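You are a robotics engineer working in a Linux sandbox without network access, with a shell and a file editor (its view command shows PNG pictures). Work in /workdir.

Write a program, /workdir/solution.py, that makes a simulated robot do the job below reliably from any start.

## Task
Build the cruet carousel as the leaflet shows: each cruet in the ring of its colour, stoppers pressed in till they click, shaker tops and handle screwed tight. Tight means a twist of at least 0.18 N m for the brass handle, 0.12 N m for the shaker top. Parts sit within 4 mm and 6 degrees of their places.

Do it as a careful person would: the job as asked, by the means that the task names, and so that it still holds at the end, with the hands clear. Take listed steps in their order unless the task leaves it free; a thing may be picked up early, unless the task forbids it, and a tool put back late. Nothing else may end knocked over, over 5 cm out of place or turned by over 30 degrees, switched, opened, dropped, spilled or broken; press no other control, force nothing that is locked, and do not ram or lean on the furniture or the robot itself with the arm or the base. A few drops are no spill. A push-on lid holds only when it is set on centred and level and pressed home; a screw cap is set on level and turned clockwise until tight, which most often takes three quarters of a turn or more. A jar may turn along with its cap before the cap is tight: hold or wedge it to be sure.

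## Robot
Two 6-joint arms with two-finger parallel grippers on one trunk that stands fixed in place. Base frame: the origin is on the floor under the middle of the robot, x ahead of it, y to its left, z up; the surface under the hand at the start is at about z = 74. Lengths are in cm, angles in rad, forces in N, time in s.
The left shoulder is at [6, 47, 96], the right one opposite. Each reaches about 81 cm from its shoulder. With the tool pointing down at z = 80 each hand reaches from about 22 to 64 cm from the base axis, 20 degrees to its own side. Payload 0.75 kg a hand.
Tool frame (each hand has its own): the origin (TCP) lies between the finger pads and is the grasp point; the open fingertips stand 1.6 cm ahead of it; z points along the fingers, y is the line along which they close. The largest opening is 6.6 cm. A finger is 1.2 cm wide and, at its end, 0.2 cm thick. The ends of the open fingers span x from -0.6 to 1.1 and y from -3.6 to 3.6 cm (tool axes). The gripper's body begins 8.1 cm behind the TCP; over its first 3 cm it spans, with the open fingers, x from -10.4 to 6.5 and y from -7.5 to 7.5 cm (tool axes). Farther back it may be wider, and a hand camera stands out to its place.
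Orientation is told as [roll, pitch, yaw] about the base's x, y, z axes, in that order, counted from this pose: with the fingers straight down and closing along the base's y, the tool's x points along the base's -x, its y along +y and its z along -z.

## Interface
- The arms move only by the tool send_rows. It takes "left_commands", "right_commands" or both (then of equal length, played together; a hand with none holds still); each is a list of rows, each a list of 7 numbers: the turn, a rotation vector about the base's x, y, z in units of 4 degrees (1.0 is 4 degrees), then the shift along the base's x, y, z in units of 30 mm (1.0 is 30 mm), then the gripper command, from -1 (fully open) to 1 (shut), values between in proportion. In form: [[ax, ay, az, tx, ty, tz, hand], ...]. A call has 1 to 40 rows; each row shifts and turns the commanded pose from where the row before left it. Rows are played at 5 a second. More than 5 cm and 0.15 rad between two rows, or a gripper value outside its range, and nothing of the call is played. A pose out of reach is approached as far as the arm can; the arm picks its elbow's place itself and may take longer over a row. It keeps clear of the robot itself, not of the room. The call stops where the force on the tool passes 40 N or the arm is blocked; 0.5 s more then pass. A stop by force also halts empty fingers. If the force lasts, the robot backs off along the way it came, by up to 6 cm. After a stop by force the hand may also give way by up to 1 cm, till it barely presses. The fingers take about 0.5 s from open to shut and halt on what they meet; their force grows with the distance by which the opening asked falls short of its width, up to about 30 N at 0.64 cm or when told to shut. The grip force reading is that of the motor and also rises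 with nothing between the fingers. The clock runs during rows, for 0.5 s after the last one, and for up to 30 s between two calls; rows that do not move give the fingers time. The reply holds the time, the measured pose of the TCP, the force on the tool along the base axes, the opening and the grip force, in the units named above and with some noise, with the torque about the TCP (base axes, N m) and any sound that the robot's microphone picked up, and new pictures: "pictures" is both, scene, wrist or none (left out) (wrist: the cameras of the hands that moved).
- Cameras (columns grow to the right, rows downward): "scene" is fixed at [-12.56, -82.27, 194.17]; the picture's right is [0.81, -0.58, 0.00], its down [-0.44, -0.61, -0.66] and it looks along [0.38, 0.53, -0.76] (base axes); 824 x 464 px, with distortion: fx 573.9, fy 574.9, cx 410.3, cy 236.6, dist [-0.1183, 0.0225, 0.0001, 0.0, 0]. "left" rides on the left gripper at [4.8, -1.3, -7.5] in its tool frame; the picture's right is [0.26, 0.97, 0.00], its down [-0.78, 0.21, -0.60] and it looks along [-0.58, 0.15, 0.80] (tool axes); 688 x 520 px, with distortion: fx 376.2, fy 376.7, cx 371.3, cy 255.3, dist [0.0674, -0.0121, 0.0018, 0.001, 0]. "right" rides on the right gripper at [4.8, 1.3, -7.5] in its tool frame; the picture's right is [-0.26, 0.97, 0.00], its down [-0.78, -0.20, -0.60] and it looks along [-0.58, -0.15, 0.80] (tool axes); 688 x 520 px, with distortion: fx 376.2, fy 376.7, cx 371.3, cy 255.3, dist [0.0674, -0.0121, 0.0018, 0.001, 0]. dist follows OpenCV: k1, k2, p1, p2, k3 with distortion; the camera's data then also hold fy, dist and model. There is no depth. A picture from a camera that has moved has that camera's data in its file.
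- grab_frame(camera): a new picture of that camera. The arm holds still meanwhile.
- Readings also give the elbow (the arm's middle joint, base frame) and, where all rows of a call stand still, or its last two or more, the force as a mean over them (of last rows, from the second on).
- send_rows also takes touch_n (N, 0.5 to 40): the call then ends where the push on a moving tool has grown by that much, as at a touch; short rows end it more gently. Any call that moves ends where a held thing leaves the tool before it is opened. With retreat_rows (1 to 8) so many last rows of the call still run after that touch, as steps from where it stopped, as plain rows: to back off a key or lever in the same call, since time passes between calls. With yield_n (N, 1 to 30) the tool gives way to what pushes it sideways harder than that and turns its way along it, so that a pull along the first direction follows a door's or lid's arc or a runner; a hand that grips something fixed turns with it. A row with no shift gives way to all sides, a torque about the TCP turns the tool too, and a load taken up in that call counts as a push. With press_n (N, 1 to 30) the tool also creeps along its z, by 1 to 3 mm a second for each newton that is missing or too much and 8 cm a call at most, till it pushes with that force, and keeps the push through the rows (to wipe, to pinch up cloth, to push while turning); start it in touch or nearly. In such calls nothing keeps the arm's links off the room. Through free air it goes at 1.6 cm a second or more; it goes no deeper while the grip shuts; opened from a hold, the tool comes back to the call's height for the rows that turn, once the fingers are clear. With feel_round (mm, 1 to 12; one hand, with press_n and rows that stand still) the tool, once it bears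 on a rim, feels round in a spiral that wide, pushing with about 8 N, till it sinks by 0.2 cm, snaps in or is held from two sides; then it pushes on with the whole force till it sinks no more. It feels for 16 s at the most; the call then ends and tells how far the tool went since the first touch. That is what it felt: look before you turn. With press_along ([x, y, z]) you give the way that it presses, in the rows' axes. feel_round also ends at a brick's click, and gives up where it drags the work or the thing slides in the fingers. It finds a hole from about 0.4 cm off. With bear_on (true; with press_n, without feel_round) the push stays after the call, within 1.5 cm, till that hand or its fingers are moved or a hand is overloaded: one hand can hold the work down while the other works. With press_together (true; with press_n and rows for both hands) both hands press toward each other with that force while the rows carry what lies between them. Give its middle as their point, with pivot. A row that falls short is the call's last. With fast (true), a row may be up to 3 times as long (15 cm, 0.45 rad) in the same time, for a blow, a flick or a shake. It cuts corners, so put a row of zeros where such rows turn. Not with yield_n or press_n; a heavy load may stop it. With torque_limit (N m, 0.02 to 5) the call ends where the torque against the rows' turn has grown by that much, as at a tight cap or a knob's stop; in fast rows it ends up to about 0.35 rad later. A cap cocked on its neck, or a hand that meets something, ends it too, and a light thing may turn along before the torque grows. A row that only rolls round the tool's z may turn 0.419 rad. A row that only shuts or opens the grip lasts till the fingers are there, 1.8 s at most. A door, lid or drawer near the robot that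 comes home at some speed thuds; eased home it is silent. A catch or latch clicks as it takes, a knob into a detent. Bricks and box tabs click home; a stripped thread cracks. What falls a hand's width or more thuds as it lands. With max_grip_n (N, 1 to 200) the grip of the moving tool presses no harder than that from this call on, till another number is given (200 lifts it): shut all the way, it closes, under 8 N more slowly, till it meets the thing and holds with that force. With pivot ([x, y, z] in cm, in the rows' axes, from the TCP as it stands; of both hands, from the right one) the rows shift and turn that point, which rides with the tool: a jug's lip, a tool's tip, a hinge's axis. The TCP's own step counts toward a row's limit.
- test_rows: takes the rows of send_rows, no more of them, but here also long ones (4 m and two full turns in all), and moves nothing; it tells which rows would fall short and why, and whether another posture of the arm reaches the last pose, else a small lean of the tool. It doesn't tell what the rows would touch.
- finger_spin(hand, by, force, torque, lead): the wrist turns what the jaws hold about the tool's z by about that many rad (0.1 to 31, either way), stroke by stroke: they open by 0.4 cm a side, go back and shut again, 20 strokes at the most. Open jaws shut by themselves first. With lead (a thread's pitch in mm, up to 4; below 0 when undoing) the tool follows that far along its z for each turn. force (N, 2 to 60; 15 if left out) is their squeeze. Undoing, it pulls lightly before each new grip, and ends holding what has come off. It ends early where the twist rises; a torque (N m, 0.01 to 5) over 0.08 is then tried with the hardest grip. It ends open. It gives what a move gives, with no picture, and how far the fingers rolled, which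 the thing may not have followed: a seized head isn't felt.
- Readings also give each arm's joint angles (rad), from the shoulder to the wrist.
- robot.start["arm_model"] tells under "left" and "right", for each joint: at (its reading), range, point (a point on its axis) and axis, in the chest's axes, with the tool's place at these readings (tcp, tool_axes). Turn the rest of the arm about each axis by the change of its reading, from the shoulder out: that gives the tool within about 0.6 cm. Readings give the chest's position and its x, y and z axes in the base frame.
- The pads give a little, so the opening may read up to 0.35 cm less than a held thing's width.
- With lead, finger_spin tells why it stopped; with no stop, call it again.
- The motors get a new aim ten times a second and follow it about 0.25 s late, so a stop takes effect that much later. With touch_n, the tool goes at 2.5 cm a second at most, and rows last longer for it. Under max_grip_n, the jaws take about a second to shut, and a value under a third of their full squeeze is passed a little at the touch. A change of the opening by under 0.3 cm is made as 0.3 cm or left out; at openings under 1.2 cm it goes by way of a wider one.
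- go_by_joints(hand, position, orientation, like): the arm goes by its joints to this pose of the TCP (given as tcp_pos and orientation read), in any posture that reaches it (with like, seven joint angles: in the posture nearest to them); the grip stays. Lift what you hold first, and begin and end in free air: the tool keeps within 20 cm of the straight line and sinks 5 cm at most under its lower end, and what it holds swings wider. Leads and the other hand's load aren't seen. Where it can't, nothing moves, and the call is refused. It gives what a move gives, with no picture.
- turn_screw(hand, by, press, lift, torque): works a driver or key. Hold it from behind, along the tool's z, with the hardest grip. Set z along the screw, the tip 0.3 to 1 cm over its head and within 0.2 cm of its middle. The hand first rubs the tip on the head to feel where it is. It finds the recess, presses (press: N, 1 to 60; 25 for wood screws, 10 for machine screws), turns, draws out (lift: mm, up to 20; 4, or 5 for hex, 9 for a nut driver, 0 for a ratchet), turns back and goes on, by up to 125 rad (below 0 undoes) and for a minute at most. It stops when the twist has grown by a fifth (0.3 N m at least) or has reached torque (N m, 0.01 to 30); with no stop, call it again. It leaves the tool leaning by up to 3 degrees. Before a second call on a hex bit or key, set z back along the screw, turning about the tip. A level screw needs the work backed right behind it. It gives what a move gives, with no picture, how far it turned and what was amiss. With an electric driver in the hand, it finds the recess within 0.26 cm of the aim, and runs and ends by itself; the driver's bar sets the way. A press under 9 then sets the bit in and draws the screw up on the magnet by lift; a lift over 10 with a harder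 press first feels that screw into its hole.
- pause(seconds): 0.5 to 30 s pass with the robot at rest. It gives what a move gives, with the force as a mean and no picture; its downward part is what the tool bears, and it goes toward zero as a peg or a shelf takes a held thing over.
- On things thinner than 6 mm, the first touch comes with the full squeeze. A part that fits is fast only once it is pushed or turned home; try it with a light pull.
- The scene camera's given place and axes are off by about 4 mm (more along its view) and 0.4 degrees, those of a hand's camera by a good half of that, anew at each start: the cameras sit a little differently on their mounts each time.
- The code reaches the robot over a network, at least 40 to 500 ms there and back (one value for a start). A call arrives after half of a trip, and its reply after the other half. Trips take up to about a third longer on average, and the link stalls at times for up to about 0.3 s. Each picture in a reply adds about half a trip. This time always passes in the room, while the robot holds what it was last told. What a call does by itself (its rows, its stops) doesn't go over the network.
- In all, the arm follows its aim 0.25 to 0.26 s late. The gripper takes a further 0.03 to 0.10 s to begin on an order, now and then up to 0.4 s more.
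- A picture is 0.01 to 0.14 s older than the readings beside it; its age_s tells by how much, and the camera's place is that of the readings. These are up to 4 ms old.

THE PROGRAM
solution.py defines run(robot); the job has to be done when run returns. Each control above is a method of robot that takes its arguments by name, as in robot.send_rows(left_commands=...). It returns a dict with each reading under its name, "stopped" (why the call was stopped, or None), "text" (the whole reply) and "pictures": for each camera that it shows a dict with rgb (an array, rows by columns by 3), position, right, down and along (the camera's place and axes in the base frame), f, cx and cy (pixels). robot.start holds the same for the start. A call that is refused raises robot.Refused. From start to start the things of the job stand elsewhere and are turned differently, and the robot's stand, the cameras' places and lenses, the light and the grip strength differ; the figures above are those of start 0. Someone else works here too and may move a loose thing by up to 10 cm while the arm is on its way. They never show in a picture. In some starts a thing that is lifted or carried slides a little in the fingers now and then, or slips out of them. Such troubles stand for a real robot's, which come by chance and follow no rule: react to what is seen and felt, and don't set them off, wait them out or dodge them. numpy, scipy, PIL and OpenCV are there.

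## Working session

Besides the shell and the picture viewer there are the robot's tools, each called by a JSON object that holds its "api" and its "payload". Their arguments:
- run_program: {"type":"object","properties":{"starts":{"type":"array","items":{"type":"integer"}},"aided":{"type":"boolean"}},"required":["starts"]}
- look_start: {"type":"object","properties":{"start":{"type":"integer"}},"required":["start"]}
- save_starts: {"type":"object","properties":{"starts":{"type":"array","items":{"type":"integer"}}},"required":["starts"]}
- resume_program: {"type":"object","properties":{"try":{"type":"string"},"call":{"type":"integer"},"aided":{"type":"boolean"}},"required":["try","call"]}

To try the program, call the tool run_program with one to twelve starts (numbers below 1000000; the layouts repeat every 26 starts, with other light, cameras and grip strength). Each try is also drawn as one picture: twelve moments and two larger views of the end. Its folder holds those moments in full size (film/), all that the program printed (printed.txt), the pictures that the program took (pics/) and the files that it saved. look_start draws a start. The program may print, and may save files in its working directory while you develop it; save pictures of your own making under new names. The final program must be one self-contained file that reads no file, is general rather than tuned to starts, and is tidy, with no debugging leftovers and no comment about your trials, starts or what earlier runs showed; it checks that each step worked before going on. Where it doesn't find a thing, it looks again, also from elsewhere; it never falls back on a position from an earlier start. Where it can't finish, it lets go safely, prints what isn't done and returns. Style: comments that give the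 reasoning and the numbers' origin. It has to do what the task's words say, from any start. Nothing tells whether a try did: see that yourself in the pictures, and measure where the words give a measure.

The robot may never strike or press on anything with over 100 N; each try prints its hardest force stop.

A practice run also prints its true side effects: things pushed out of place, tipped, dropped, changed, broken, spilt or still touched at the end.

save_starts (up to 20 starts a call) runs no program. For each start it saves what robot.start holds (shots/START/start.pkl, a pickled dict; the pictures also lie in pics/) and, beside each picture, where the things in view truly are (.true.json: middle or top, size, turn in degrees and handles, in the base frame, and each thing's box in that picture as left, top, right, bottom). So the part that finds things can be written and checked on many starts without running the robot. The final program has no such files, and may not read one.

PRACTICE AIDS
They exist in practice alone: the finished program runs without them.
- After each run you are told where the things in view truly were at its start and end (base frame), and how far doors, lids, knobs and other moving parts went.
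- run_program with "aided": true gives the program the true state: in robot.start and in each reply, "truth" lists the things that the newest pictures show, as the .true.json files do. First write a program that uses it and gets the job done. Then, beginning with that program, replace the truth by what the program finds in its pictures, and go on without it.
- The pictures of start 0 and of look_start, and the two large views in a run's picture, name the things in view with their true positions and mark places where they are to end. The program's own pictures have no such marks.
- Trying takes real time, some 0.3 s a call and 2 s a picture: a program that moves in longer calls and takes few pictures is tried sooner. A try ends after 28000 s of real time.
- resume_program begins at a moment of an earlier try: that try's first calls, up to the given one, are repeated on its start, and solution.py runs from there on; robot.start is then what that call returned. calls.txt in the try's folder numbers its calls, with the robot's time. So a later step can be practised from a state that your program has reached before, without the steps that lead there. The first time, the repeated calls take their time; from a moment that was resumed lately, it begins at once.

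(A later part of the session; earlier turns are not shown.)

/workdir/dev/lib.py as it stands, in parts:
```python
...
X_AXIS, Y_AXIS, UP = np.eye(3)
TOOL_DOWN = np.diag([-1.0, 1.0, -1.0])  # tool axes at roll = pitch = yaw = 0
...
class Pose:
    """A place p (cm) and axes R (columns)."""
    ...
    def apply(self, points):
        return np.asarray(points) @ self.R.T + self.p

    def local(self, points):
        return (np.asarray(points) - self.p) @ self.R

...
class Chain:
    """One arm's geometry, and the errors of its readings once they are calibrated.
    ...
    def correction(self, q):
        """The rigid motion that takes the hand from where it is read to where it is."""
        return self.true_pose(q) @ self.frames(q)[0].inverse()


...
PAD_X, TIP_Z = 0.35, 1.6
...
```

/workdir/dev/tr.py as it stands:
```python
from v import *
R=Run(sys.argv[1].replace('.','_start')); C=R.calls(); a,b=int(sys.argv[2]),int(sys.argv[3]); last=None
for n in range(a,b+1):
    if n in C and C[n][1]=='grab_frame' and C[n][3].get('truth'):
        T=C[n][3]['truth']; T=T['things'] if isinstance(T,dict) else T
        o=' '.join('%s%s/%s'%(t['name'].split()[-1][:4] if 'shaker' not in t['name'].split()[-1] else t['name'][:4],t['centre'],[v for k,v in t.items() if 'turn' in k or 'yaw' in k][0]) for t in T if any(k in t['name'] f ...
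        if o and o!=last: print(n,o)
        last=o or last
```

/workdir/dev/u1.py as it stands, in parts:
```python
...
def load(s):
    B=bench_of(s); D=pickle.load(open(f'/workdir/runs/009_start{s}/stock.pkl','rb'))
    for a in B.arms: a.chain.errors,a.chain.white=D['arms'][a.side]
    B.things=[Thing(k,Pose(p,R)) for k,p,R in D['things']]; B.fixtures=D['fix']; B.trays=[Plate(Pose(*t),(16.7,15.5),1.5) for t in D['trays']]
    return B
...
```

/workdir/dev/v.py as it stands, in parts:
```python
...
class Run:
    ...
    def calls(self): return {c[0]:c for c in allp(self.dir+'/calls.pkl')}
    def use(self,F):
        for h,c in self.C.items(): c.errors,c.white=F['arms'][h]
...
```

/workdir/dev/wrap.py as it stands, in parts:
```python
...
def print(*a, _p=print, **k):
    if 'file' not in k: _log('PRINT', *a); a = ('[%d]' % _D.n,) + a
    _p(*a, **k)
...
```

```bash
cd /workdir/dev; export PYTHONPATH=.:$PYTHONPATH; ls ../shots | tr '\n' ' '; ls ../shots/10 ../shots/10/pics; python - <<'E'
import json,glob,numpy as np
for s in range(26):
    T={}
    for f in sorted(glob.glob(f'/workdir/shots/{s}/pics/*.true.json')):
        d=json.load(open(f)); L=d if isinstance(d,list) else d.get('things') or d
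        for t in L: T[(t['name'],tuple(np.round(t['centre'],0)))]=t
    if s==10:
        for t in T.values(): print(t['name'],t['centre'],t['size'],t['yaw'])
    print(s,[(t['name'],t['centre'][:2],t['yaw']) for t in T.values() if 'tray' in t['name'] or 'collar' in t['name'] or 'handle' in t['name']])
E
cat mock.py | head -70; sed -n 1,45p ../src/b_view.py
```

```text
0 1 10 11 12 13 14 15 16 17 18 19 2 20 21 22 23 24 25 3 4 5 6 7 8 9 ../shots/10:
pics
start.pkl

../shots/10/pics:
000_left.json
000_left.png
000_left.true.json
000_right.json
000_right.png
000_right.true.json
000_scene.json
000_scene.png
000_scene.true.json
0 [('brass collar', [41.7, 27.2], -39.0)]
1 [('brass collar', [39.4, 38.8], -94.0)]
2 [('brass collar', [40.3, 32.5], -90.0)]
3 [('brass collar', [46.0, 47.3], -124.0)]
4 [('brass collar', [66.6, 34.0], -111.0)]
5 [('brass collar', [57.8, 43.2], -25.0)]
6 [('brass collar', [49.5, 27.6], 147.0)]
7 [('brass collar', [61.8, 43.3], -41.0)]
8 [('brass collar', [51.2, 36.2], 92.0)]
9 [('brass collar', [61.2, 34.1], 150.0)]
carousel foot [50.2, 7.5, 78.6] [17.0, 17.0, 9.2] -17.0
ball cage [58.6, -29.0, 75.4] [12.2, 12.0, 1.9] -90.0
steel ball [36.3, 48.0, 75.5] [2.0, 2.0, 2.0] -90.0
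steel ball [40.7, 42.6, 75.5] [2.0, 2.0, 2.0] 55.0
steel ball [40.9, 35.7, 75.5] [2.0, 2.0, 2.0] 118.0
steel ball [36.3, 34.2, 75.5] [2.0, 2.0, 2.0] -90.0
steel ball [36.3, 29.6, 75.5] [2.0, 2.0, 2.0] -90.0
steel ball [36.3, 25.0, 75.5] [2.0, 2.0, 2.0] -90.0
bamboo platter [53.3, 32.7, 76.1] [19.6, 19.6, 3.2] -90.0
brass collar [64.5, 49.2, 74.9] [2.8, 2.8, 0.8] -174.0
soy bottle [62.3, -10.3, 78.3] [4.0, 4.0, 7.6] -90.0
vinegar bottle [62.3, -17.7, 78.3] [4.0, 4.0, 7.6] -90.0
chilli pot [54.3, -10.3, 76.9] [4.0, 4.0, 4.8] -90.0
chilli pot lid [46.9, -17.0, 75.9] [4.0, 4.0, 2.8] 43.0
salt shaker [54.3, -17.7, 77.5] [4.0, 4.0, 6.0] -90.0
pepper shaker [46.0, -10.3, 77.5] [4.0, 4.0, 6.0] -90.0
10 [('brass collar', [64.5, 49.2], -174.0)]
11 [('brass collar', [51.5, 49.2], 9.0)]
12 [('brass collar', [48.0, 31.0], -79.0)]
13 [('brass collar', [39.0, 39.1], 72.0)]
14 [('brass collar', [52.7, 31.8], 113.0)]
15 [('brass collar', [51.1, 37.5], 134.0)]
16 [('brass collar', [45.3, 32.5], -90.0)]
17 [('brass collar', [40.0, 44.2], -77.0)]
18 [('brass collar', [50.8, 49.4], -61.0)]
19 [('brass collar', [52.6, 39.3], 4.0)]
20 [('brass collar', [56.5, 29.2], -95.0)]
21 [('brass collar', [48.1, 48.2], -69.0)]
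22 [('brass collar', [40.8, 44.4], -133.0)]
23 [('brass collar', [45.3, 32.5], -90.0)]
24 [('brass collar', [44.1, 44.2], -170.0)]
25 [('brass collar', [59.9, 32.4], 112.0)]
# the whole job on a kinematic stand-in without pictures: finds crashes and planning dead ends
from v import *
import lib,traceback
class Mock:
    class Refused(Exception): pass
    def __init__(s,J):
        s.J=J; s.r=J.bench.link.reply; s.cmd={a.side:a.read_pose() for a in J.bench.arms}; s.width=2; s.calls=0; s.pics=0; s.rows=0; s.tw=0
    def send_rows(s,**k):
        s.calls+=1; text=''
        for a in s.J.bench.arms:
            rows=k.get(a.side+'_commands')
            if not rows: continue
            assert 1<=len(rows)<=40; s.rows+=len(rows)
            for w in np.array(rows):
                assert np.linalg.norm(w[3:6]*3)<5 and np.linalg.norm(np.radians(w[:3]*4))<.15 and abs(w[6])<=1,w
                s.cmd[a.side]=s.cmd[a.side].moved(np.r_[w[3:6]*3,np.radians(w[:3]*4)])
            P=a.chain.frames(a.aim)[0] if a.aim is not None and getattr(a,'bearing_at',None) is None else a.bearing_at or s.cmd[a.side]
            q=a.chain.solve(P); s.r[a.side+'_tcp_pos']=list(P.p); s.r[a.side+'_orientation']=list(Rotation.from_matrix(P.R@TOOL_DOWN.T).as_euler('xyz'))
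            s.r[a.side+'_joint angles']=list(np.insert(q,2,0)); g=rows[-1][6]
            s.r[a.side+'_grip_width']=s.width if g==1 else (1-g)*3.3
            s.r[a.side+'_ft_torque']=[0,0,s.tw]
        return dict(stopped=None,text=s.text)
    text=''
    def grab_frame(s,camera):
        s.pics+=1
        return dict(stopped=None,text='',pictures={camera:dict(rgb=np.zeros((8,8,3),np.uint8),position=[0,0,100],right=[1,0,0],down=[0,1,0],along=[0,0,1],f=376,cx=4,cy=4)})
lib.fit=lambda loose,*a,**k:{t:.6 for g,_ in loose for t in g}
lib.scan=lambda *a,**k:None; lib.find_spin=lambda *a,**k:None; lib.best_twist=lambda t,tw,*a:(np.zeros(6),.5); lib.showing_through=lambda *a:0
Carousel.count_rings=lambda *a:None; Scout.looks_right=lambda *a:True
def rr(s,v): s.rings=list(np.random.default_rng(1).permutation(CRUETS)); s.rings=[str(x) for x in s.rings]
Carousel.read_rings=rr; Scout.find=lambda s,k:None
co,be,pr=Hands.close_on,Arm.bear,Turner.press
def close_on(s,arm,kind,goal,force): M.width=GRIPS[kind][0]-.15; return co(s,arm,kind,goal,force)
def bear(s,poses,force,**k):
    s.bearing_at=s.chain.frames(s.must_reach(poses[-1]))[0]
    loose=[(t,x) for t,x in M.J.carousel.seats.items() if x.loose]
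    if loose:
        t,x=loose[0]; end={'handle':33,'top':9.4}.get(t.kind,99); M.tw=.06+(.25 if x.turned>end-.5 else 0)+(.2 if x.turned>end else 0)
        M.text='heard: snap' if t.kind=='stopper' and -force[2]>14 else ''
    r=be(s,poses,force,**k); M.text=''; s.bearing_at=None; return r
Hands.close_on,Arm.bear=close_on,bear
def note(cls,name,f):
    o=getattr(cls,name)
    def g(s,*a,**k):
        r=o(s,*a,**k); OUT.append(f(r,*a)); return r
    setattr(cls,name,g)
lean=lambda R: math.acos(np.clip(-R[2,2],-1,1))
note(Hands,'mount',lambda r,t,s,p:'%s%s%.2f'%(t.kind[:3],p.arm.side[0].upper(),lean(p.grip.R)))
note(Hands,'set_up',lambda r,t:'(setup %s)'%t.kind)
note(Turner,'spin_stroke',lambda r,a:'(spin %.1f/%.1f)'%(r.angle,a))
note(Turner,'screw_stroke',lambda r,a:'[%.1f]'%-r.angle)
note(Turner,'press',lambda r,a:'press'); note(Turner,'drag',lambda r,a:'drag%s'%a[:2])
note(Bench,'watch',lambda r,*a:'' if M.J.bench.observer else 'NOWATCH')
if __name__=='__main__':
  for name in sys.argv[1:]:
    R=Run(name.replace('.','_start')); J=R.job(1); M=J.bench.link.robot=Mock(J); OUT=[]; t0=time.process_time()
    lib.print=lambda *a:OUT.append('\n   !%s'%a)
    for a in J.bench.arms: a.bearing_at=None
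    lib.Job=lambda r:J
    try: run(None)
    except Exception: OUT.append(traceback.format_exc())
    lib.Job=Job
    print(name,'cpu %.0f calls %d rows %d pics %d'%(time.process_time()-t0,M.calls,M.rows,M.pics),' '.join(filter(None,OUT)),flush=True)


class Block:
    """A convex piece of the hand, lofted through rectangles (x0, x1, y0, y1, z)."""

    def __init__(self, spacing, *slices):
        corners = [(x, y, z) for x0, x1, y0, y1, z in slices for x in (x0, x1) for y in (y0, y1)]
        self.planes = np.unique(ConvexHull(corners).equations.round(5), axis=0)
        points = []
        for a, b in zip(np.array(slices), np.array(slices[1:])):
            for x0, x1, y0, y1, z in np.linspace(a, b, int(abs(b[4] - a[4]) / spacing) + 2):
                xs, ys = (np.linspace(u, v, int((v - u) / spacing) + 2) for u, v in ((x0, x1), (y0, y1)))
                points += [(x, y, z) for x in xs for y in ys if x in (x0, x1) or y in (y0, y1) or z == slices[0][4]]
        self.points = np.array(points)


# The hand in tool axes (cm). A finger's y counts outward from its pad: a blade that widens from
# the tip, then its thick root. Finger sizes are read off the hand camera's pictures; those of the
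# palm, the camera's stalk and the housing opposite to it are from the robot's description.
PAD_X, TIP_Z = 0.35, 1.6
FINGER = [Block(0.6, (-0.25, 0.95, 0.0, 0.2, TIP_Z), (-1.7, 2.7, 0.2, 2.0, -4.8)),
          Block(1.2, (-1.7, 2.7, 0.3, 2.2, -4.8), (-2.3, 3.2, 0.4, 2.2, -5.5), (-2.3, 3.2, 0.4, 2.2, -6.4),
                (-1.8, 1.8, 0.4, 2.2, -8.1))]
BODY = [Block(1.6, (-2.8, 2.8, -7.5, 7.5, -8.1), (-3.5, 3.5, -7.5, 7.5, -11.5)),
        Block(2.5, (-3.5, 3.5, -3.5, 3.5, -11.5), (-3.5, 3.5, -3.5, 3.5, -23.0)),
        Block(1.2, (2.5, 6.5, -2.8, 2.8, -6.6), (2.5, 6.5, -2.8, 2.8, -10.5)),
        Block(1.8, (-10.4, -2.8, -2.8, 2.8, -10.0), (-10.4, -2.8, -2.8, 2.8, -16.0))]


def finger_hulls(opening):
    return [np.c_[block.planes[:, :3] * [1.0, sign, 1.0], block.planes[:, 3] - block.planes[:, 1] * opening / 2]
            for sign in (1.0, -1.0) for block in FINGER]


def hand_hulls(opening):
    return finger_hulls(opening) + [block.planes for block in BODY]


def finger_points(opening):
    one = np.concatenate([block.points for block in FINGER]) + [0.0, opening / 2, 0.0]
    return np.r_[one, one * [1.0, -1.0, 1.0]]


BODY_POINTS = np.concatenate([block.points for block in BODY])
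```

```bash
cd /workdir/dev; export PYTHONPATH=.:$PYTHONPATH; grep -n -B12 -A6 "passed its limit" ../runs/028_start16/log.txt | cut -c1-200; ./lg 028.15 40 70 | cut -c1-200 | head -50; python tr.py 028.15 40 60 foot | cut -c1-200; grep -h PRINT ../runs/028*/log.txt | cut -c1-120
```

```text
738- 664 1141.7 >press stopper[34.   -9.45 85.4 ]
739- 664 1141.7  >hover_over R stopper[34.   -9.45 85.4 ] [[34.25 -9.2  89.58]/0.00] 4.00
740- 664 1141.7   >park R
741- 666 1148.7   .watch L[30.37  4.71 97.24]/0.54
742- 669 1151.7     fit foot 0.00 plat 0.49 coll 0.40 hand 0.52 pepp 0.15 salt 0.47 soy 0.26 vine 0.47 chil 0.31 lid 0.45 stop 0.37 [0.2 0.3 0.3]
743- 669 1151.7     fit stop 0.72 [0.2 0.5 0.3]
744- 669 1151.7   .measure stopper True off [0.2 0.5 1.7] tilt 0.2
745- 669 1151.7  <hover_over [0.05 0.11 0.05] 
746- 670 1153.7  .shut w 0.00 grip 25.3
747- 671 1155.5  .approach R miss [-0.2  0.6  0.8] F [1.  0.6 1.9] z 90.03
748- 672 1157.0  .bear R miss [-0.2 -0.2 -0.4] F [ 0.2  1.5 18. ] n 1 f 10 w 0.00 tw -0.019
749- 673 1158.6  .bear R miss [ 1.5 -1.8 -0.7] F [-1.  -1.3 20.4] n 1 f 15 w 0.00 tw -0.013
750: 674 1160.2  !! heard: snap stopped in row 5 (right hand): the force on the tool passed its limit at 40 N (the readings are from after the stop); the commanded pose is now the measured one
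751- 674 1160.2  .bear R miss [ 3.3 -3.7 -0.9] F [1.2 0.7 2.7] n 1 f 20 w 0.00 tw -0.024
752- 676 1162.3 == STEP 26 mount a stopper cpu 100 MB 296 min 41.0
753- 676 1162.3 >mount stopper[ 39.9  -30.18  74.5 ] seat[31.06 -2.   85.3 ] plan(2.43 r 0.00)
754- 676 1162.3  >pick stopper[ 39.9  -30.18  74.5 ] plan(2.43 r 0.00)
755- 678 1166.1     fit stop 0.63 [0.4 0.1 0. ]
756- 679 1169.0   .push R miss [-0.3 -0.8  0. ] F [-0.1  0.1  3.2] z 80.20
 52 87.0 >spot v chilli 1
 52 87.0 <spot [chilli[ 54.04 -20.72 74.5 ]] 
 52 87.0 >spot v salt 1
 52 87.0 <spot [salt[ 54.04 -28.12 74.5 ]] 
 52 87.0 >spot v pepper 1
 52 87.0 <spot [pepper[ 45.75 -20.69 74.5 ]] 
 52 87.0 >spot v soy 1
 52 87.0 <spot [soy[ 60.32 -21.26 74.5 ]] cpu 10
 52 87.0 >spot v vinegar 1
 52 87.0 <spot [vinegar[ 62. -28.16 74.5 ]] 
 52 87.0 >spot v handle 1
 52 87.0 <spot [handle[61.46 36.71 74.5 ]] cpu 9
 52 87.0 >spot v lid 1
 52 87.0 <spot [lid[ 45.07 -27.1 74.5 ]] 
 52 87.0 >spot v top 2
 52 87.0 <spot [top[ 38.32 -38.68 74.5 ] top[ 46.4 -37.49 74.5 ]] 
 52 87.0 >spot v collar 1
 52 87.0 <spot [collar[51.02 37.18 74.5 ]] 
 52 87.0 >spot v stopper 2
 52 87.0 <spot [stopper[ 48.03 -43.49 74.5 ] stopper[ 31.4 -24.69 75.1 ]/90deg] cpu 6
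 52 87.0 >spot v ball 6
 52 87.0 <spot [6] 
 52 87.0 .take_stock foot[50.3 -1.42 74. ] cage[ 58.32 -39.4 74.5 ] platter[53.18 22.47 74.5 ] chilli[ 54.05 -20.69 74.5 ] salt[ 54.04 -28.1 74.5 ] pepper[ 45.75 -2
 52 87.0 <take_stock None cpu 47
 52 87.0 == STEP 1 place the foot cpu 48 MB 294 min 4.6
 52 87.0 >drag [38.16 -0.5 74. ]
 52 87.0 >hover_over R foot[50.3 -1.42 74. ] [[50.47 -1.25 77.81]/0.30 [38.28 -0.29 77.81]/0.30] 2.80
 53 120.4 .watch L[47.74 13.23 88.8 ]/0.55
 56 124.1 fit foot 0.07 [ 0.1 -0.1 0. ]
 56 124.1 fit foot 0.08 [ 0. -0.1 -0. ]
 56 124.1 PRINT Looking again, since the carousel is not where it was.
 56 124.1 == STEP 2 check cpu 48 MB 294 min 5.2
 67 141.5 fit foot 0.07 [0.1 0. 0.1]
 67 141.5 fit foot 0.08 [0.3 0.3 0. ]
40 foot[50.5, -1.1, 78.6]/-95.0
55 foot[59.0, -6.1, 78.6]/-95.0
 286  477.7 PRINT Looking again, since the fingers missed the collar.
 306  508.6 PRINT Looking again, since there is no clear grip for the collar.
 316  523.2 PRINT Looking again, since there is no clear grip for the collar.
 326  536.8 PRINT Looking again, since there is no clear grip for the collar.
 336  550.2 PRINT Looking again, since there is no clear grip for the collar.
 346  563.6 PRINT Looking again, since there is no clear grip for the collar.
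 356  578.1 PRINT Looking again, since there is no clear grip for the collar.
 366  591.6 PRINT Looking again, since there is no clear grip for the collar.
 366  591.6 PRINT wrapper stop
 553 1097.3 PRINT Looking again, since the vinegar slipped out of the hand.
 916 1843.2 PRINT Looking again, since the top does not get tight.
1042 2091.4 PRINT The carousel is built.
 127  276.9 PRINT Looking again, since the ball slipped out of the hand.
 906 1905.8 PRINT Looking again, since the top does not get tight.
1076 2248.3 PRINT Looking again, since the top does not get tight.
1108 2322.4 PRINT wrapper stop
  56  124.1 PRINT Looking again, since the carousel is not where it was.
 968 1810.9 PRINT The carousel is built.
 490  885.5 PRINT Looking again, since the pepper slipped out of the hand.
 847 1465.7 PRINT Looking again, since the top does not get tight.
1106 1943.1 PRINT The carousel is built.
 930 1671.1 PRINT The carousel is built.
 917 1677.9 PRINT The carousel is built.
 965 2031.0 PRINT The carousel is built.
 308  588.0 PRINT Looking again, since the collar slipped out of the hand.
1012 1938.8 PRINT The carousel is built.
 962 1751.5 PRINT The carousel is built.
```

```bash
cd /workdir; cat src/k_carousel.py; ls runs | grep "02[5-8]" | sed 's/.*start//' | sort -n | uniq -c | tr '\n' ' '
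```

```text
# Per kind (cm): the height of its seat over its host's underside, the heights over the seat at which
# it can catch on the way down, how high it stays when merely set on, and how well it has to be lined up.
FITS = {
    "cage": (1.55, (7.6, 5.3), 0.0, 0.14),
    "ball": (0.0, (1.0,), 0.0, 0.2),
    "platter": (3.55, (5.6, 3.3), 0.0, 0.14),
    "collar": (6.88, (2.27,), 0.0, 0.09),
    "handle": (7.68, (1.47,), 0.74, 0.09),
    **dict.fromkeys(CRUETS, (1.03, (0.77,), 0.0, 0.14)),
    "lid": (4.12, (0.68,), 0.0, 0.09),
    "stopper": (6.72, (0.9,), 0.1, 0.09),
    "top": (4.66, (1.34,), 0.51, 0.09),
}
SEEN = 0.25  # the share of its edges that a part shows at least in a single close view
HOSTS = {"lid": ("chilli",), "stopper": ("soy", "vinegar"), "top": ("salt", "pepper")}


class Seat:
    """The place of one part on its host."""

    def __init__(self, kind, host, offset):
        height, self.catches, self.proud, self.tolerance = FITS[kind]
        self.host, self.offset = host, offset + UP * height
        # It is pushed a little onto its rest; a ball is dropped, as the fingers reach below its middle.
        self.lowest = 0.4 if kind == "ball" else self.proud - 0.25
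        # From above, heights err by up to 4 mm; a cruet that has caught on its ring stands 8 mm high.
        self.highest = self.proud + (0.5 if kind in CRUETS else 0.3)
        self.loose = self.proud > 0  # it has yet to be screwed down or pressed in
        self.turned = 0.0

    def place(self, above=0.0):
        return self.host.pose.apply(self.offset) + UP * above

    def holds(self, thing):
        """Whether a thing sits in it: by the task's 4 mm and 6 degrees, but for a thread not yet screwed down."""
        x, y, z = thing.pose.p - self.place()
        return math.hypot(x, y) < 0.4 and -0.3 < z < self.highest and thing.pose.tilt() < 0.1


class Carousel:
    """The foot and the parts on it. They are taken to spin as one with the rotor: the cage, later the platter."""

    def __init__(self, bench):
        self.bench, self.foot = bench, None
        self.seats = {}
        self.covered = {}  # the same for the parts that the platter hides
        self.rotor = None
        self.rings = None  # the cruet that belongs in each of the platter's rings

    def parts(self):
        return [self.foot, *self.seats]

    def lacks(self, kind):
        """How many parts of a kind are still to be mounted."""
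        return COUNTS[kind] - sum(part.kind == kind for part in (*self.covered, *self.seats))

    def open_seats(self, kind):
        if kind == "ball":
            spots = [(self.rotor, offset) for _, offset in self.rotor.pieces[1:]]
        elif kind in CRUETS:
            spots = [(self.rotor, self.rotor.pieces[1 + self.rings.index(kind)][1])]
        else:
            spots = [(part, np.zeros(3)) for part in self.parts() if part.kind in HOSTS.get(kind, ("foot",))]
        taken = [seat.place() for part, seat in self.seats.items() if part.kind == kind]
        seats = [Seat(kind, *spot) for spot in spots]
        return [seat for seat in seats if all(np.linalg.norm(seat.place() - place) > 1.0 for place in taken)]

    def add(self, thing, seat):
        if thing.kind in DECKS:
            self.covered, self.seats, self.rotor = self.seats, {}, thing
            self.bench.things = [other for other in self.bench.things if other not in self.covered]
            self.foot.pose = Pose(self.foot.pose.p, thing.pose.R)
        self.seats[thing] = seat
        self.arrange()

    def remove(self, thing):
        del self.seats[thing]
        if thing is self.rotor:
            self.covered, self.seats, self.rotor = {}, self.covered, next(iter(self.covered), None)
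            self.bench.things += self.seats

    def takes(self, views, thing, seat):
        """Counts a part as mounted if the views show the carousel with the part in its seat."""
        before = self.foot.pose
        self.add(thing, seat)
        if not (self.see(views) and self.measure(views, thing, seat) and seat.holds(thing)):
            self.remove(thing)
            self.foot.pose = before
        self.arrange()
        return thing in self.seats

    def arrange(self, spin=0.0):
        """Stands the foot level on the table, spun on by an angle, and puts each part at its seat."""
        x, y, _ = self.foot.pose.p
        R = turn(UP * (math.atan2(self.foot.pose.R[1, 0], self.foot.pose.R[0, 0]) + spin))
        self.foot.pose = Pose([x, y, TABLE], R)
        for thing, seat in self.seats.items():
            thing.pose = Pose(seat.place(seat.proud), R)

    def find_spin(self, views, reach):
        """Spins it by up to reach to where it matches best; in sectors, as outlines change with the spin."""
        trials, fine = [], np.outer(np.arange(-13, 14) * 0.008, [0, 0, 0, 0, 0, 1])
        for sector in np.arange(-round(reach / 0.2), round(reach / 0.2) + 1) * 0.2:
            self.arrange(sector)
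            twist, score = best_twist(self.parts(), fine, views, self.bench.things)
            trials.append((score - 0.03 * abs(sector), sector + twist[5]))
            self.arrange(-sector)
        self.arrange(max(trials)[1])

    def see(self, views):
        """Finds its place, close to where it was, and its spin; tells whether it shows there."""
        before = self.foot.pose
        for reach in (0.0, 2.5):
            if self.match(views, reach) > SEEN:
                return True
            self.foot.pose = before
            self.arrange()
            for view in views:
                view.update()
        return False

    def match(self, views, reach):
        """Fits it to the views, after a search within reach; returns the share of its edges that show."""
        self.arrange()
        parts, things = self.parts(), self.bench.things
        if reach:  # by the discs' rims alone, which look the same at any spin
            rims = [Thing(part.kind, part.pose, rims_only=True) for part in parts if part.kind in DECKS]
            shift = best_twist(rims, shift_grid(X_AXIS, Y_AXIS, reach, 0.1), views, things)[0]
            self.foot.pose = self.foot.pose.moved(shift)
        if self.rotor:
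            self.find_spin(views, math.pi / (len(self.rotor.pieces) - 1))
        # Play in the wrist puts each view off by up to 6 mm of its own.
        self.arrange()
        shifts = [best_twist(parts, shift_grid(X_AXIS, Y_AXIS, 0.72, 0.08), [view], things)[0][:3] for view in views]
        for view, shift in zip(views, shifts):
            view.shift(shifts[0] - shift)
        self.foot.pose = self.foot.pose.shifted(shifts[0])
        self.find_spin(views, 0.0)
        if self.rings:
            self.count_rings(views)
        return fit([(parts, (0.2, 0.2, 0.05, 0.01, 0.01, 0.02))], views, things, (4, 3, 2), True)[self.rotor or self.foot]

    def measure(self, views, thing, seat):
        """Finds a part that should be at its seat, by itself; tells whether it shows there."""
        things = self.bench.things
        thing.pose = Pose(seat.place(seat.proud), turn(UP * math.atan2(thing.pose.R[1, 0], thing.pose.R[0, 0])))
        if thing.kind == "ball":
            return fit([([thing], (0.1, 0.1, 0, 0, 0, 0))], views, things, (5, 3, 2, 2), True)[thing] > SEEN
        if thing.kind in DECKS:
            find_spin(thing, views)
        rises = np.arange(-0.1, seat.catches[-1] + 0.3, 0.04) - seat.proud
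        scan([thing], np.outer(rises, [0, 0, 1, 0, 0, 0]), views, things)
        share = fit([([thing], (0.15, 0.15, 0.15, 0.03, 0.03, 0.03))], views, things, (5, 3, 2, 2), True)[thing]
        # The rims of an empty seat can pass for those of its part, so they must not show themselves.
        return share > max(SEEN, showing_through(thing, seat.host, views, things) + 0.12)

    def ring_gaps(self, views, kinds):
        """For each ring, how unlike each of these cruets its colour is; zeros for one that does not show."""
        colours = [self.rotor.colours(views, self.bench.things, piece) for piece in range(1, 6)]
        return np.array([[colour_gap(own, kind) if len(own) > 8 else 0.0 for kind in kinds] for own in colours])

    def read_rings(self, views):
        """Gives each ring the cruet of its colour."""
        gaps = self.ring_gaps(views, CRUETS)
        rings, cruets = linear_sum_assignment(gaps)
        if not (gaps.any(axis=1) & (gaps[rings, cruets] < 0.8)).all():
            raise Trouble("the rings' colours are unclear")
        self.rings = [CRUETS[k] for k in cruets]

    def count_rings(self, views):
        """Edges tell the spin only up to a fifth of a turn; the rings' colours tell the rest."""
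        gaps = self.ring_gaps(views, self.rings)
        costs = [np.trace(np.roll(gaps, -fifths, axis=0)) for fifths in range(5)]
        if min(costs) < costs[0] - 0.8:
            self.arrange(np.argmin(costs) * 2 * math.pi / 5)

    def spin_to_face(self, point, arm):
        """The spin that brings a point on the rotor nearest to an arm."""
        x, y, _ = point - self.foot.pose.p
        return wrap(arm.bearing(self.foot.pose.p) + math.pi - math.atan2(y, x))
      2 0       2 1       1 2       2 3       1 4       1 5       1 6       1 7       1 8       3 9       2 10       1 11       1 12       1 13       1 14       1 15       1 16       1 17       1 18       3 19       2 20       1 21       1 22       1 23       2 24       1 25 
```

```bash
cd /workdir/dev; export PYTHONPATH=.:$PYTHONPATH; cat > /tmp/slide.py <<'E'
from v import *
import re
rows=[]
for d in sorted(glob.glob('/workdir/runs/028_*')):
    R=Run(os.path.basename(d))
    C=R.calls(); L=open(d+'/log.txt').read().splitlines(); R.use(R.fits[-1]); kind=None
    def pose(n,side):
        r=C[n][3]; q=np.array(r[side+'_joint angles'])[Chain.JOINTS]
        return R.C[side].correction(q)@Pose(r[side+'_tcp_pos'],Rotation.from_euler('xyz',r[side+'_orientation']).as_matrix()@TOOL_DOWN)
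    out=[]
    for l in L:
        m=re.search(r'>screw (\w+)\[(.*?)\]',l)
        if m: kind=m.group(1)
        if kind!='top': continue
        n=int(l.split()[0]) if l.split() and l.split()[0].isdigit() else 0
        if '.shut' in l: first=n; out=[]
        m=re.search(r'\.bear (\w) .* f (\d+) w (\S+) tw (\S+)',l)
        if m: side={'L':'left','R':'right'}[m.group(1)]; f=int(m.group(2)); out.append(n)
        if '.turn' in l and out and f>=14:
            z=[10*(pose(k,side).apply(UP*TIP_Z)[2]-83.26) for k in [first]+out]
            P=pose(first,side); T=[t for t in C[first][3].get('truth') or [] if 'shaker' in t['name']]
            c=np.array(min(T,key=lambda t:np.hypot(*(np.array(t['centre'][:2])-P.p[:2])))['centre']); c[2]=P.p[2]
            foot=[t for t in C[first][3]['truth'] if 'foot' in t['name']][0]['centre']
            w=[C[k][3][side+'_grip_width'] for k in [first]+out]; F=[C[k][3][side+'_mean force'][2] for k in out]
            pre=[10*(pose(k,side).apply(UP*TIP_Z)[2]-83.26) for k in range(first-3,first) if side+'_tcp_pos' in C[k][3]]
            rows.append((z[0],'%s %d f%d %s z0 %.1f pre %s drops %s | w %s g %.0f | Fz %s off %s lean %.2f yaw %.1f'%(d[19:],first,f,side[0],z[0],np.round(pre,1),np.round(np.diff(z)[:4],1),w[:4],C[first][3][side+'_finger_force'],np.round(F[:3]),np.round(10*P.local(c)[:2]),math.acos(-P.R[2,2]),C[first][3][side+'_joint angles'][6])))
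for r in sorted(rows): print(r[1])
E
python /tmp/slide.py
```

```text
tart25 774 f16 l z0 5.0 pre [16.1 12.3  5.1] drops [-1.1 -0.6 -0.3 -0.4] | w [3.28, 3.28, 3.28, 3.3] g 33 | Fz [20. 20. 18.] off [ 1. -3.] lean 0.01 yaw 2.6
tart23 974 f14 r z0 5.0 pre [33.  17.8  5.3] drops [-1.8 -3.8] | w [3.29, 3.29, 3.27] g 33 | Fz [19. 15.] off [ 0. -3.] lean 0.00 yaw -2.6
tart17 889 f16 r z0 5.2 pre [31.7 16.1  5.3] drops [-2. -1.] | w [3.25, 3.25, 3.25] g 33 | Fz [20. 20.] off [ 2. -5.] lean 0.01 yaw -2.6
tart21 838 f19 r z0 5.4 pre [34.5 18.2  5.8] drops [-5.8] | w [3.27, 3.21] g 33 | Fz [22.] off [1. 1.] lean 0.00 yaw -2.6
tart23 821 f19 r z0 5.7 pre [30.5 16.   5.8] drops [-4.2] | w [3.27, 3.22] g 33 | Fz [18.] off [-0. -2.] lean 0.01 yaw -2.6
tart25 879 f15 r z0 5.7 pre [33.7 15.7  6.5] drops [-1.2 -0.4 -0.1  0. ] | w [3.24, 3.24, 3.24, 3.24] g 34 | Fz [16. 17. 17.] off [6. 0.] lean 0.00 yaw -2.6
tart17 792 f15 l z0 5.7 pre [29.1 16.4  6.2] drops [-1.8 -0.5 -3. ] | w [3.31, 3.31, 3.31, 3.22] g 33 | Fz [19. 18. 16.] off [-3.  4.] lean 0.01 yaw 2.7
tart25 901 f14 r z0 5.8 pre [29.8 15.2  5.9] drops [-2.3 -0.5] | w [3.24, 3.24, 3.22] g 33 | Fz [17. 15.] off [ 6. -1.] lean 0.01 yaw -2.6
tart23 922 f19 r z0 5.9 pre [33.1 18.3  6. ] drops [-3.1] | w [3.24, 3.22] g 33 | Fz [22.] off [ 1. -3.] lean 0.00 yaw -2.6
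tart15 928 f16 r z0 6.1 pre [29.3 17.7  6.9] drops [-1.2 -1.1 -1.3] | w [3.28, 3.28, 3.28, 3.25] g 33 | Fz [20. 17. 15.] off [ 4. -2.] lean 0.00 yaw -2.6
tart15 810 f16 l z0 6.2 pre [34.5 16.8  6.4] drops [-1.6 -0.6 -0.  -0.6] | w [3.29, 3.3, 3.3, 3.3] g 32 | Fz [22. 19. 19.] off [-2. -2.] lean 0.01 yaw 2.6
tart17 901 f15 r z0 6.4 pre [33.6 13.8  6.6] drops [-0.7 -0.7 -0.4 -0.1] | w [3.28, 3.28, 3.28, 3.28] g 33 | Fz [17. 17. 18.] off [ 2. -4.] lean 0.00 yaw -2.6
tart15 828 f15 l z0 6.4 pre [15.2 10.9  6.5] drops [-1.5 -1.1 -0.2 -0.1] | w [3.29, 3.28, 3.28, 3.28] g 33 | Fz [18. 18. 18.] off [-2. -3.] lean 0.00 yaw 2.6
tart22 898 f14 r z0 6.5 pre [33.3 14.8  6.3] drops [-0.9  0.  -0.4 -0.3] | w [3.3, 3.3, 3.3, 3.3] g 33 | Fz [18. 16. 18.] off [-3.  1.] lean 0.00 yaw -2.6
tart13 881 f14 r z0 6.5 pre [30.2 14.6  6.9] drops [-0.8  0.1 -0.2 -0.5] | w [3.28, 3.28, 3.28, 3.24] g 28 | Fz [17. 16. 17.] off [ 2. -0.] lean 0.01 yaw -2.5
tart13 842 f16 r z0 6.6 pre [30.2 15.7  7.4] drops [-1.7 -0.5 -0.6 -2.7] | w [3.24, 3.24, 3.24, 3.24] g 28 | Fz [19. 17. 16.] off [2. 0.] lean 0.00 yaw -2.6
tart22 882 f15 r z0 6.7 pre [30.9 13.5  6.8] drops [-1.4 -0.2 -0.2  0.1] | w [3.3, 3.3, 3.3, 3.3] g 33 | Fz [20. 17. 16.] off [-3.  1.] lean 0.00 yaw -2.6
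tart23 945 f16 r z0 6.7 pre [29.4 17.4  7.2] drops [-1.  -0.7 -0.1 -0.2] | w [3.27, 3.27, 3.27, 3.27] g 33 | Fz [20. 19. 20.] off [-1. -2.] lean 0.01 yaw -2.6
tart22 862 f16 r z0 6.7 pre [29.2 16.   6.6] drops [-1.2 -0.4 -0.4 -0.1] | w [3.28, 3.28, 3.3, 3.3] g 34 | Fz [22. 21. 20.] off [-2.  2.] lean 0.00 yaw -2.6
tart23 933 f18 r z0 6.8 pre [34.8 18.3  6.9] drops [-2.9 -3.2] | w [3.27, 3.24, 3.22] g 33 | Fz [21. 19.] off [ 0. -4.] lean 0.00 yaw -2.6
tart17 772 f16 l z0 6.8 pre [32.  14.9  7.1] drops [-1.1 -0.3 -0.4 -0.1] | w [3.31, 3.31, 3.31, 3.31] g 33 | Fz [19. 19. 19.] off [-4.  4.] lean 0.01 yaw 2.6
tart13 935 f16 r z0 6.8 pre [14.1  7.3] drops [-0.8 -1.6 -2.4] | w [3.28, 3.28, 3.24, 3.24] g 28 | Fz [18. 16. 15.] off [1. 1.] lean 0.01 yaw -2.6
tart23 962 f15 r z0 6.9 pre [27.9 17.6  7. ] drops [-2.3 -2.2] | w [3.29, 3.29, 3.22] g 33 | Fz [19. 17.] off [-0. -4.] lean 0.01 yaw -2.6
tart21 750 f18 l z0 6.9 pre [31.4 14.3  7.4] drops [-2.  -0.1 -0.1  0.1] | w [3.29, 3.29, 3.29, 3.29] g 34 | Fz [23. 20. 20.] off [ 2. -1.] lean 0.00 yaw 2.5
tart13 856 f15 r z0 7.0 pre [34.1 14.1  7.3] drops [-1.3 -0.3 -0.4 -0.1] | w [3.28, 3.28, 3.28, 3.28] g 27 | Fz [17. 17. 17.] off [4. 0.] lean 0.00 yaw -2.6
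tart13 979 f14 r z0 7.1 pre [30.5 13.1  7.5] drops [-0.8 -0.  -0.3 -0.5] | w [3.31, 3.31, 3.31, 3.31] g 28 | Fz [16. 15. 15.] off [2. 1.] lean 0.01 yaw -2.6
tart17 805 f14 l z0 7.1 pre [33.3 13.5  7.2] drops [-1.1 -0.2] | w [3.28, 3.28, 3.25] g 33 | Fz [17. 17.] off [-2.  4.] lean 0.00 yaw 2.7
tart22 764 f15 l z0 7.1 pre [32.5 16.2  7.5] drops [-1.5 -0.4 -0.4 -0.1] | w [3.28, 3.26, 3.26, 3.26] g 33 | Fz [20. 19. 18.] off [5. 1.] lean 0.00 yaw 2.6
tart15 845 f14 l z0 7.1 pre [31.2 15.4  7.6] drops [-1.8  0. ] | w [3.28, 3.28, 3.28] g 33 | Fz [18. 17.] off [-2. -3.] lean 0.01 yaw 2.6
tart23 848 f16 r z0 7.3 pre [30.1 14.9  7.5] drops [-2.4 -0.4  0.3 -0.2] | w [3.29, 3.29, 3.29, 3.29] g 33 | Fz [17. 17. 16.] off [-1. -2.] lean 0.01 yaw -2.6
tart13 948 f15 r z0 7.4 pre [31.  13.5  7.8] drops [-1.6 -0.   0.2 -0.5] | w [3.28, 3.28, 3.28, 3.28] g 28 | Fz [17. 17. 15.] off [4. 1.] lean 0.00 yaw -2.6
tart21 867 f16 r z0 7.4 pre [30.2 17.   8. ] drops [-0.8 -0.4 -0.6 -0.3] | w [3.31, 3.31, 3.31, 3.31] g 33 | Fz [19. 17. 19.] off [1. 1.] lean 0.01 yaw -2.6
tart25 864 f16 r z0 7.5 pre [29.  15.   7.8] drops [-1.4 -0.2 -0.6 -2. ] | w [3.28, 3.28, 3.28, 3.24] g 33 | Fz [20. 17. 17.] off [4. 0.] lean 0.01 yaw -2.5
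tart23 832 f18 r z0 7.6 pre [35.5 15.1  8. ] drops [-1.6 -0.6 -0.3 -1. ] | w [3.27, 3.27, 3.27, 3.27] g 33 | Fz [22. 20. 20.] off [-2. -4.] lean 0.00 yaw -2.6
tart22 733 f16 l z0 7.6 pre [13.7  9.8  8.3] drops [-1.4 -0.3 -0.1 -0.3] | w [3.28, 3.28, 3.28, 3.3] g 33 | Fz [20. 19. 18.] off [3. 1.] lean 0.00 yaw 2.6
tart21 849 f18 r z0 7.8 pre [34.4 16.4  8.3] drops [-1.4 -0.5 -1.  -0.8] | w [3.27, 3.27, 3.27, 3.27] g 33 | Fz [21. 19. 18.] off [0. 2.] lean 0.00 yaw -2.6
tart13 742 f16 l z0 7.9 pre [13.5  8.1] drops [-1.7 -0.4 -0.4 -0.3] | w [3.31, 3.31, 3.31, 3.31] g 28 | Fz [19. 19. 19.] off [ 1. -2.] lean 0.01 yaw 2.6
tart15 941 f15 r z0 7.9 pre [34.8 17.   7.8] drops [-1.7 -0.6 -0.3 -0.1] | w [3.28, 3.26, 3.28, 3.28] g 33 | Fz [19. 17. 15.] off [ 4. -3.] lean 0.01 yaw -2.6
tart21 726 f19 l z0 8.3 pre [13.3  8.7] drops [-1.  -0.5 -0.6 -0.1] | w [3.27, 3.29, 3.27, 3.27] g 33 | Fz [20. 21. 21.] off [-0. -1.] lean 0.01 yaw 2.6
tart21 886 f15 r z0 8.6 pre [32.4 16.1  9.4] drops [-1.  -0.4 -0.3 -0.3] | w [3.27, 3.27, 3.27, 3.27] g 33 | Fz [17. 17. 17.] off [0. 1.] lean 0.00 yaw -2.6
```

```bash
cd /workdir/dev; export PYTHONPATH=.:$PYTHONPATH; cp -r ../src src_old4; cat ed.py; grep -n "open_for\|best_stance\|hand_gap\|Plan(" ../src/*.py; python hand.py 028_ | cut -c1-330 | grep -v "f2 .*| [0-9]*/[-0-9]* z[-0-9.]* t[-0-9]* *$" | tail -32
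```

```text
def sub(f,a,b,cnt=1):
    f='/workdir/src/'+f if '/' not in f else f
    s=open(f).read(); assert s.count(a)>=1,(f,a); assert cnt!=1 or s.count(a)==1,(f,a,s.count(a)); open(f,'w').write(s.replace(a,b))
def cut(f,a,b,new):
    f='/workdir/src/'+f if '/' not in f else f
    s=open(f).read(); assert s.count(a)==1,(f,a,s.count(a)); i=s.index(a); j=s.index(b,i) if b else len(s); open(f,'w').write(s[:i]+new+s[j:])
../src/h_plan.py:57:def hand_gap(pose, opening, posts, own=None):
../src/h_plan.py:83:def best_stance(arm, frames, grip, opening, posts, own, rise):
../src/h_plan.py:98:            clear = min(hand_gap(pose.shifted(UP * up), opening, posts, own) for up in (0.0, 2.5))
../src/h_plan.py:111:        """Whether it is in reach and touches nothing; best_stance gives about 1 for an easy stance."""
../src/h_plan.py:115:def open_for(kind):
../src/i_work.py:144:        best, kind = Plan(), thing.kind
../src/i_work.py:155:            merit, take = best_stance(arm, frames_of(thing), grip, open_for(kind), around, own, 6.0)
../src/i_work.py:157:                more, put = best_stance(arm, frames, grip, GRIPS[kind][0] + RELEASE, around, None, rise)
../src/i_work.py:161:                    best = Plan(merit, arm, grip, take, put)
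../src/l_hands.py:68:        arm.ask_opening(open_for(thing.kind))
../src/l_hands.py:201:        _, frame = best_stance(arm, frames, grip, arm.opening + RELEASE, self.bench.posts(), None, 3.0)
../src/l_hands.py:214:        plan = Plan() if thing.inverted() else bench.plan(thing, stood, 3.0)
../src/m_turn.py:113:        shift = self.hover_over(arm, foot, [start, end], open_for("foot"))
../src/m_turn.py:135:                        clear = hand_gap(start, open_for(thing.kind), posts, own)
../src/m_turn.py:148:            shift = self.hover_over(stroke.arm, stroke.thing, stroke.poses(), open_for(stroke.thing.kind))
../src/m_turn.py:167:                    and hand_gap(pose, opening, posts, own) > 0.4 for pose in poses]
../src/m_turn.py:204:            merit, frame = best_stance(arm, frames_at(thing.pose.p), grip, 0.0, bench.posts(thing), None, 3.0)
028_start13 1993:4 2017:4 2042:3 2066:2 2090:3 2094:9 | 2097:4 2121:2 2146:3 2170:1 2194:12 2198:10 2221:28 2225:32 2229:18 2233:24 2237:33 2240:43 w 2.48
028_start14 2039:7 2064:4 2088:3 2092:4 | 2095:0 2120:3 2144:-1 2168:3 2192:9 2215:22 2219:27 2223:30 2227:31 2230/1:37 2234:37 2238:30 2242:25 2246:32 w 2.47
028_start15 | 2097:0 2121:3 2145:5 2168/1:9 2192:13 2196:11 2200:7 2224:20 2228:17 2232:17 2235:26 2239:31 2243:36 2248:28 2252:19 2256:26 2260:30 2263:41 w 2.50
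028_start16 1944:5 1968:9 1992:0 2016:2 2041:7 2065:4 2089:3 2093:0 | 2097:8 2121:4 2145:4 2170:8 2192/1:20 2196:22 2200:26 2203:33 2207:38 2211:41 w 2.48
028_start17 2040:5 2064:5 2088:1 2092:3 | 2096:3 2120:4 2144:8 2169:5 2192:16 2196:20 2200:24 2203:31 2207:31 2211:36 2215:33 2220:24 2224:26 2227:44 w 2.49
028_start21 2095:1 | 2099:3 2124:7 2148:3 2172:5 2196:12 2199:16 2203:23 2206:33 2211:29 2215:29 2219:28 2223:26 2227:16 2231:25 2235:22 2239:32 2243:24 w 2.49
028_start22 1897:3 1921:3 1945:3 1970:6 1994:6 2018:6 2042:7 2066:4 2090:6 2095:0 | 2098:0 2123:3 2147:0 2171:5 2195:10 2218:23 2221:28 2225:41 w 2.50
028_start23 1872:4 1895:2 1920:5 1944:5 1968:3 1992:4 2016:3 2040:1 2064:6 2089:3 2093:0 | 2097:0 2121:1 2145:3 2169:6 2193:8 2215:35 2219:40 w 2.48
028_start25 2035:4 2059:4 2084:4 2088:-1 | 2092:3 2116:4 2140:3 2164:4 2188:9 2211:21 2215:20 2219:26 2223:26 2227:26 2231:24 2235:22 2239:31 2242:43 w 2.48
```

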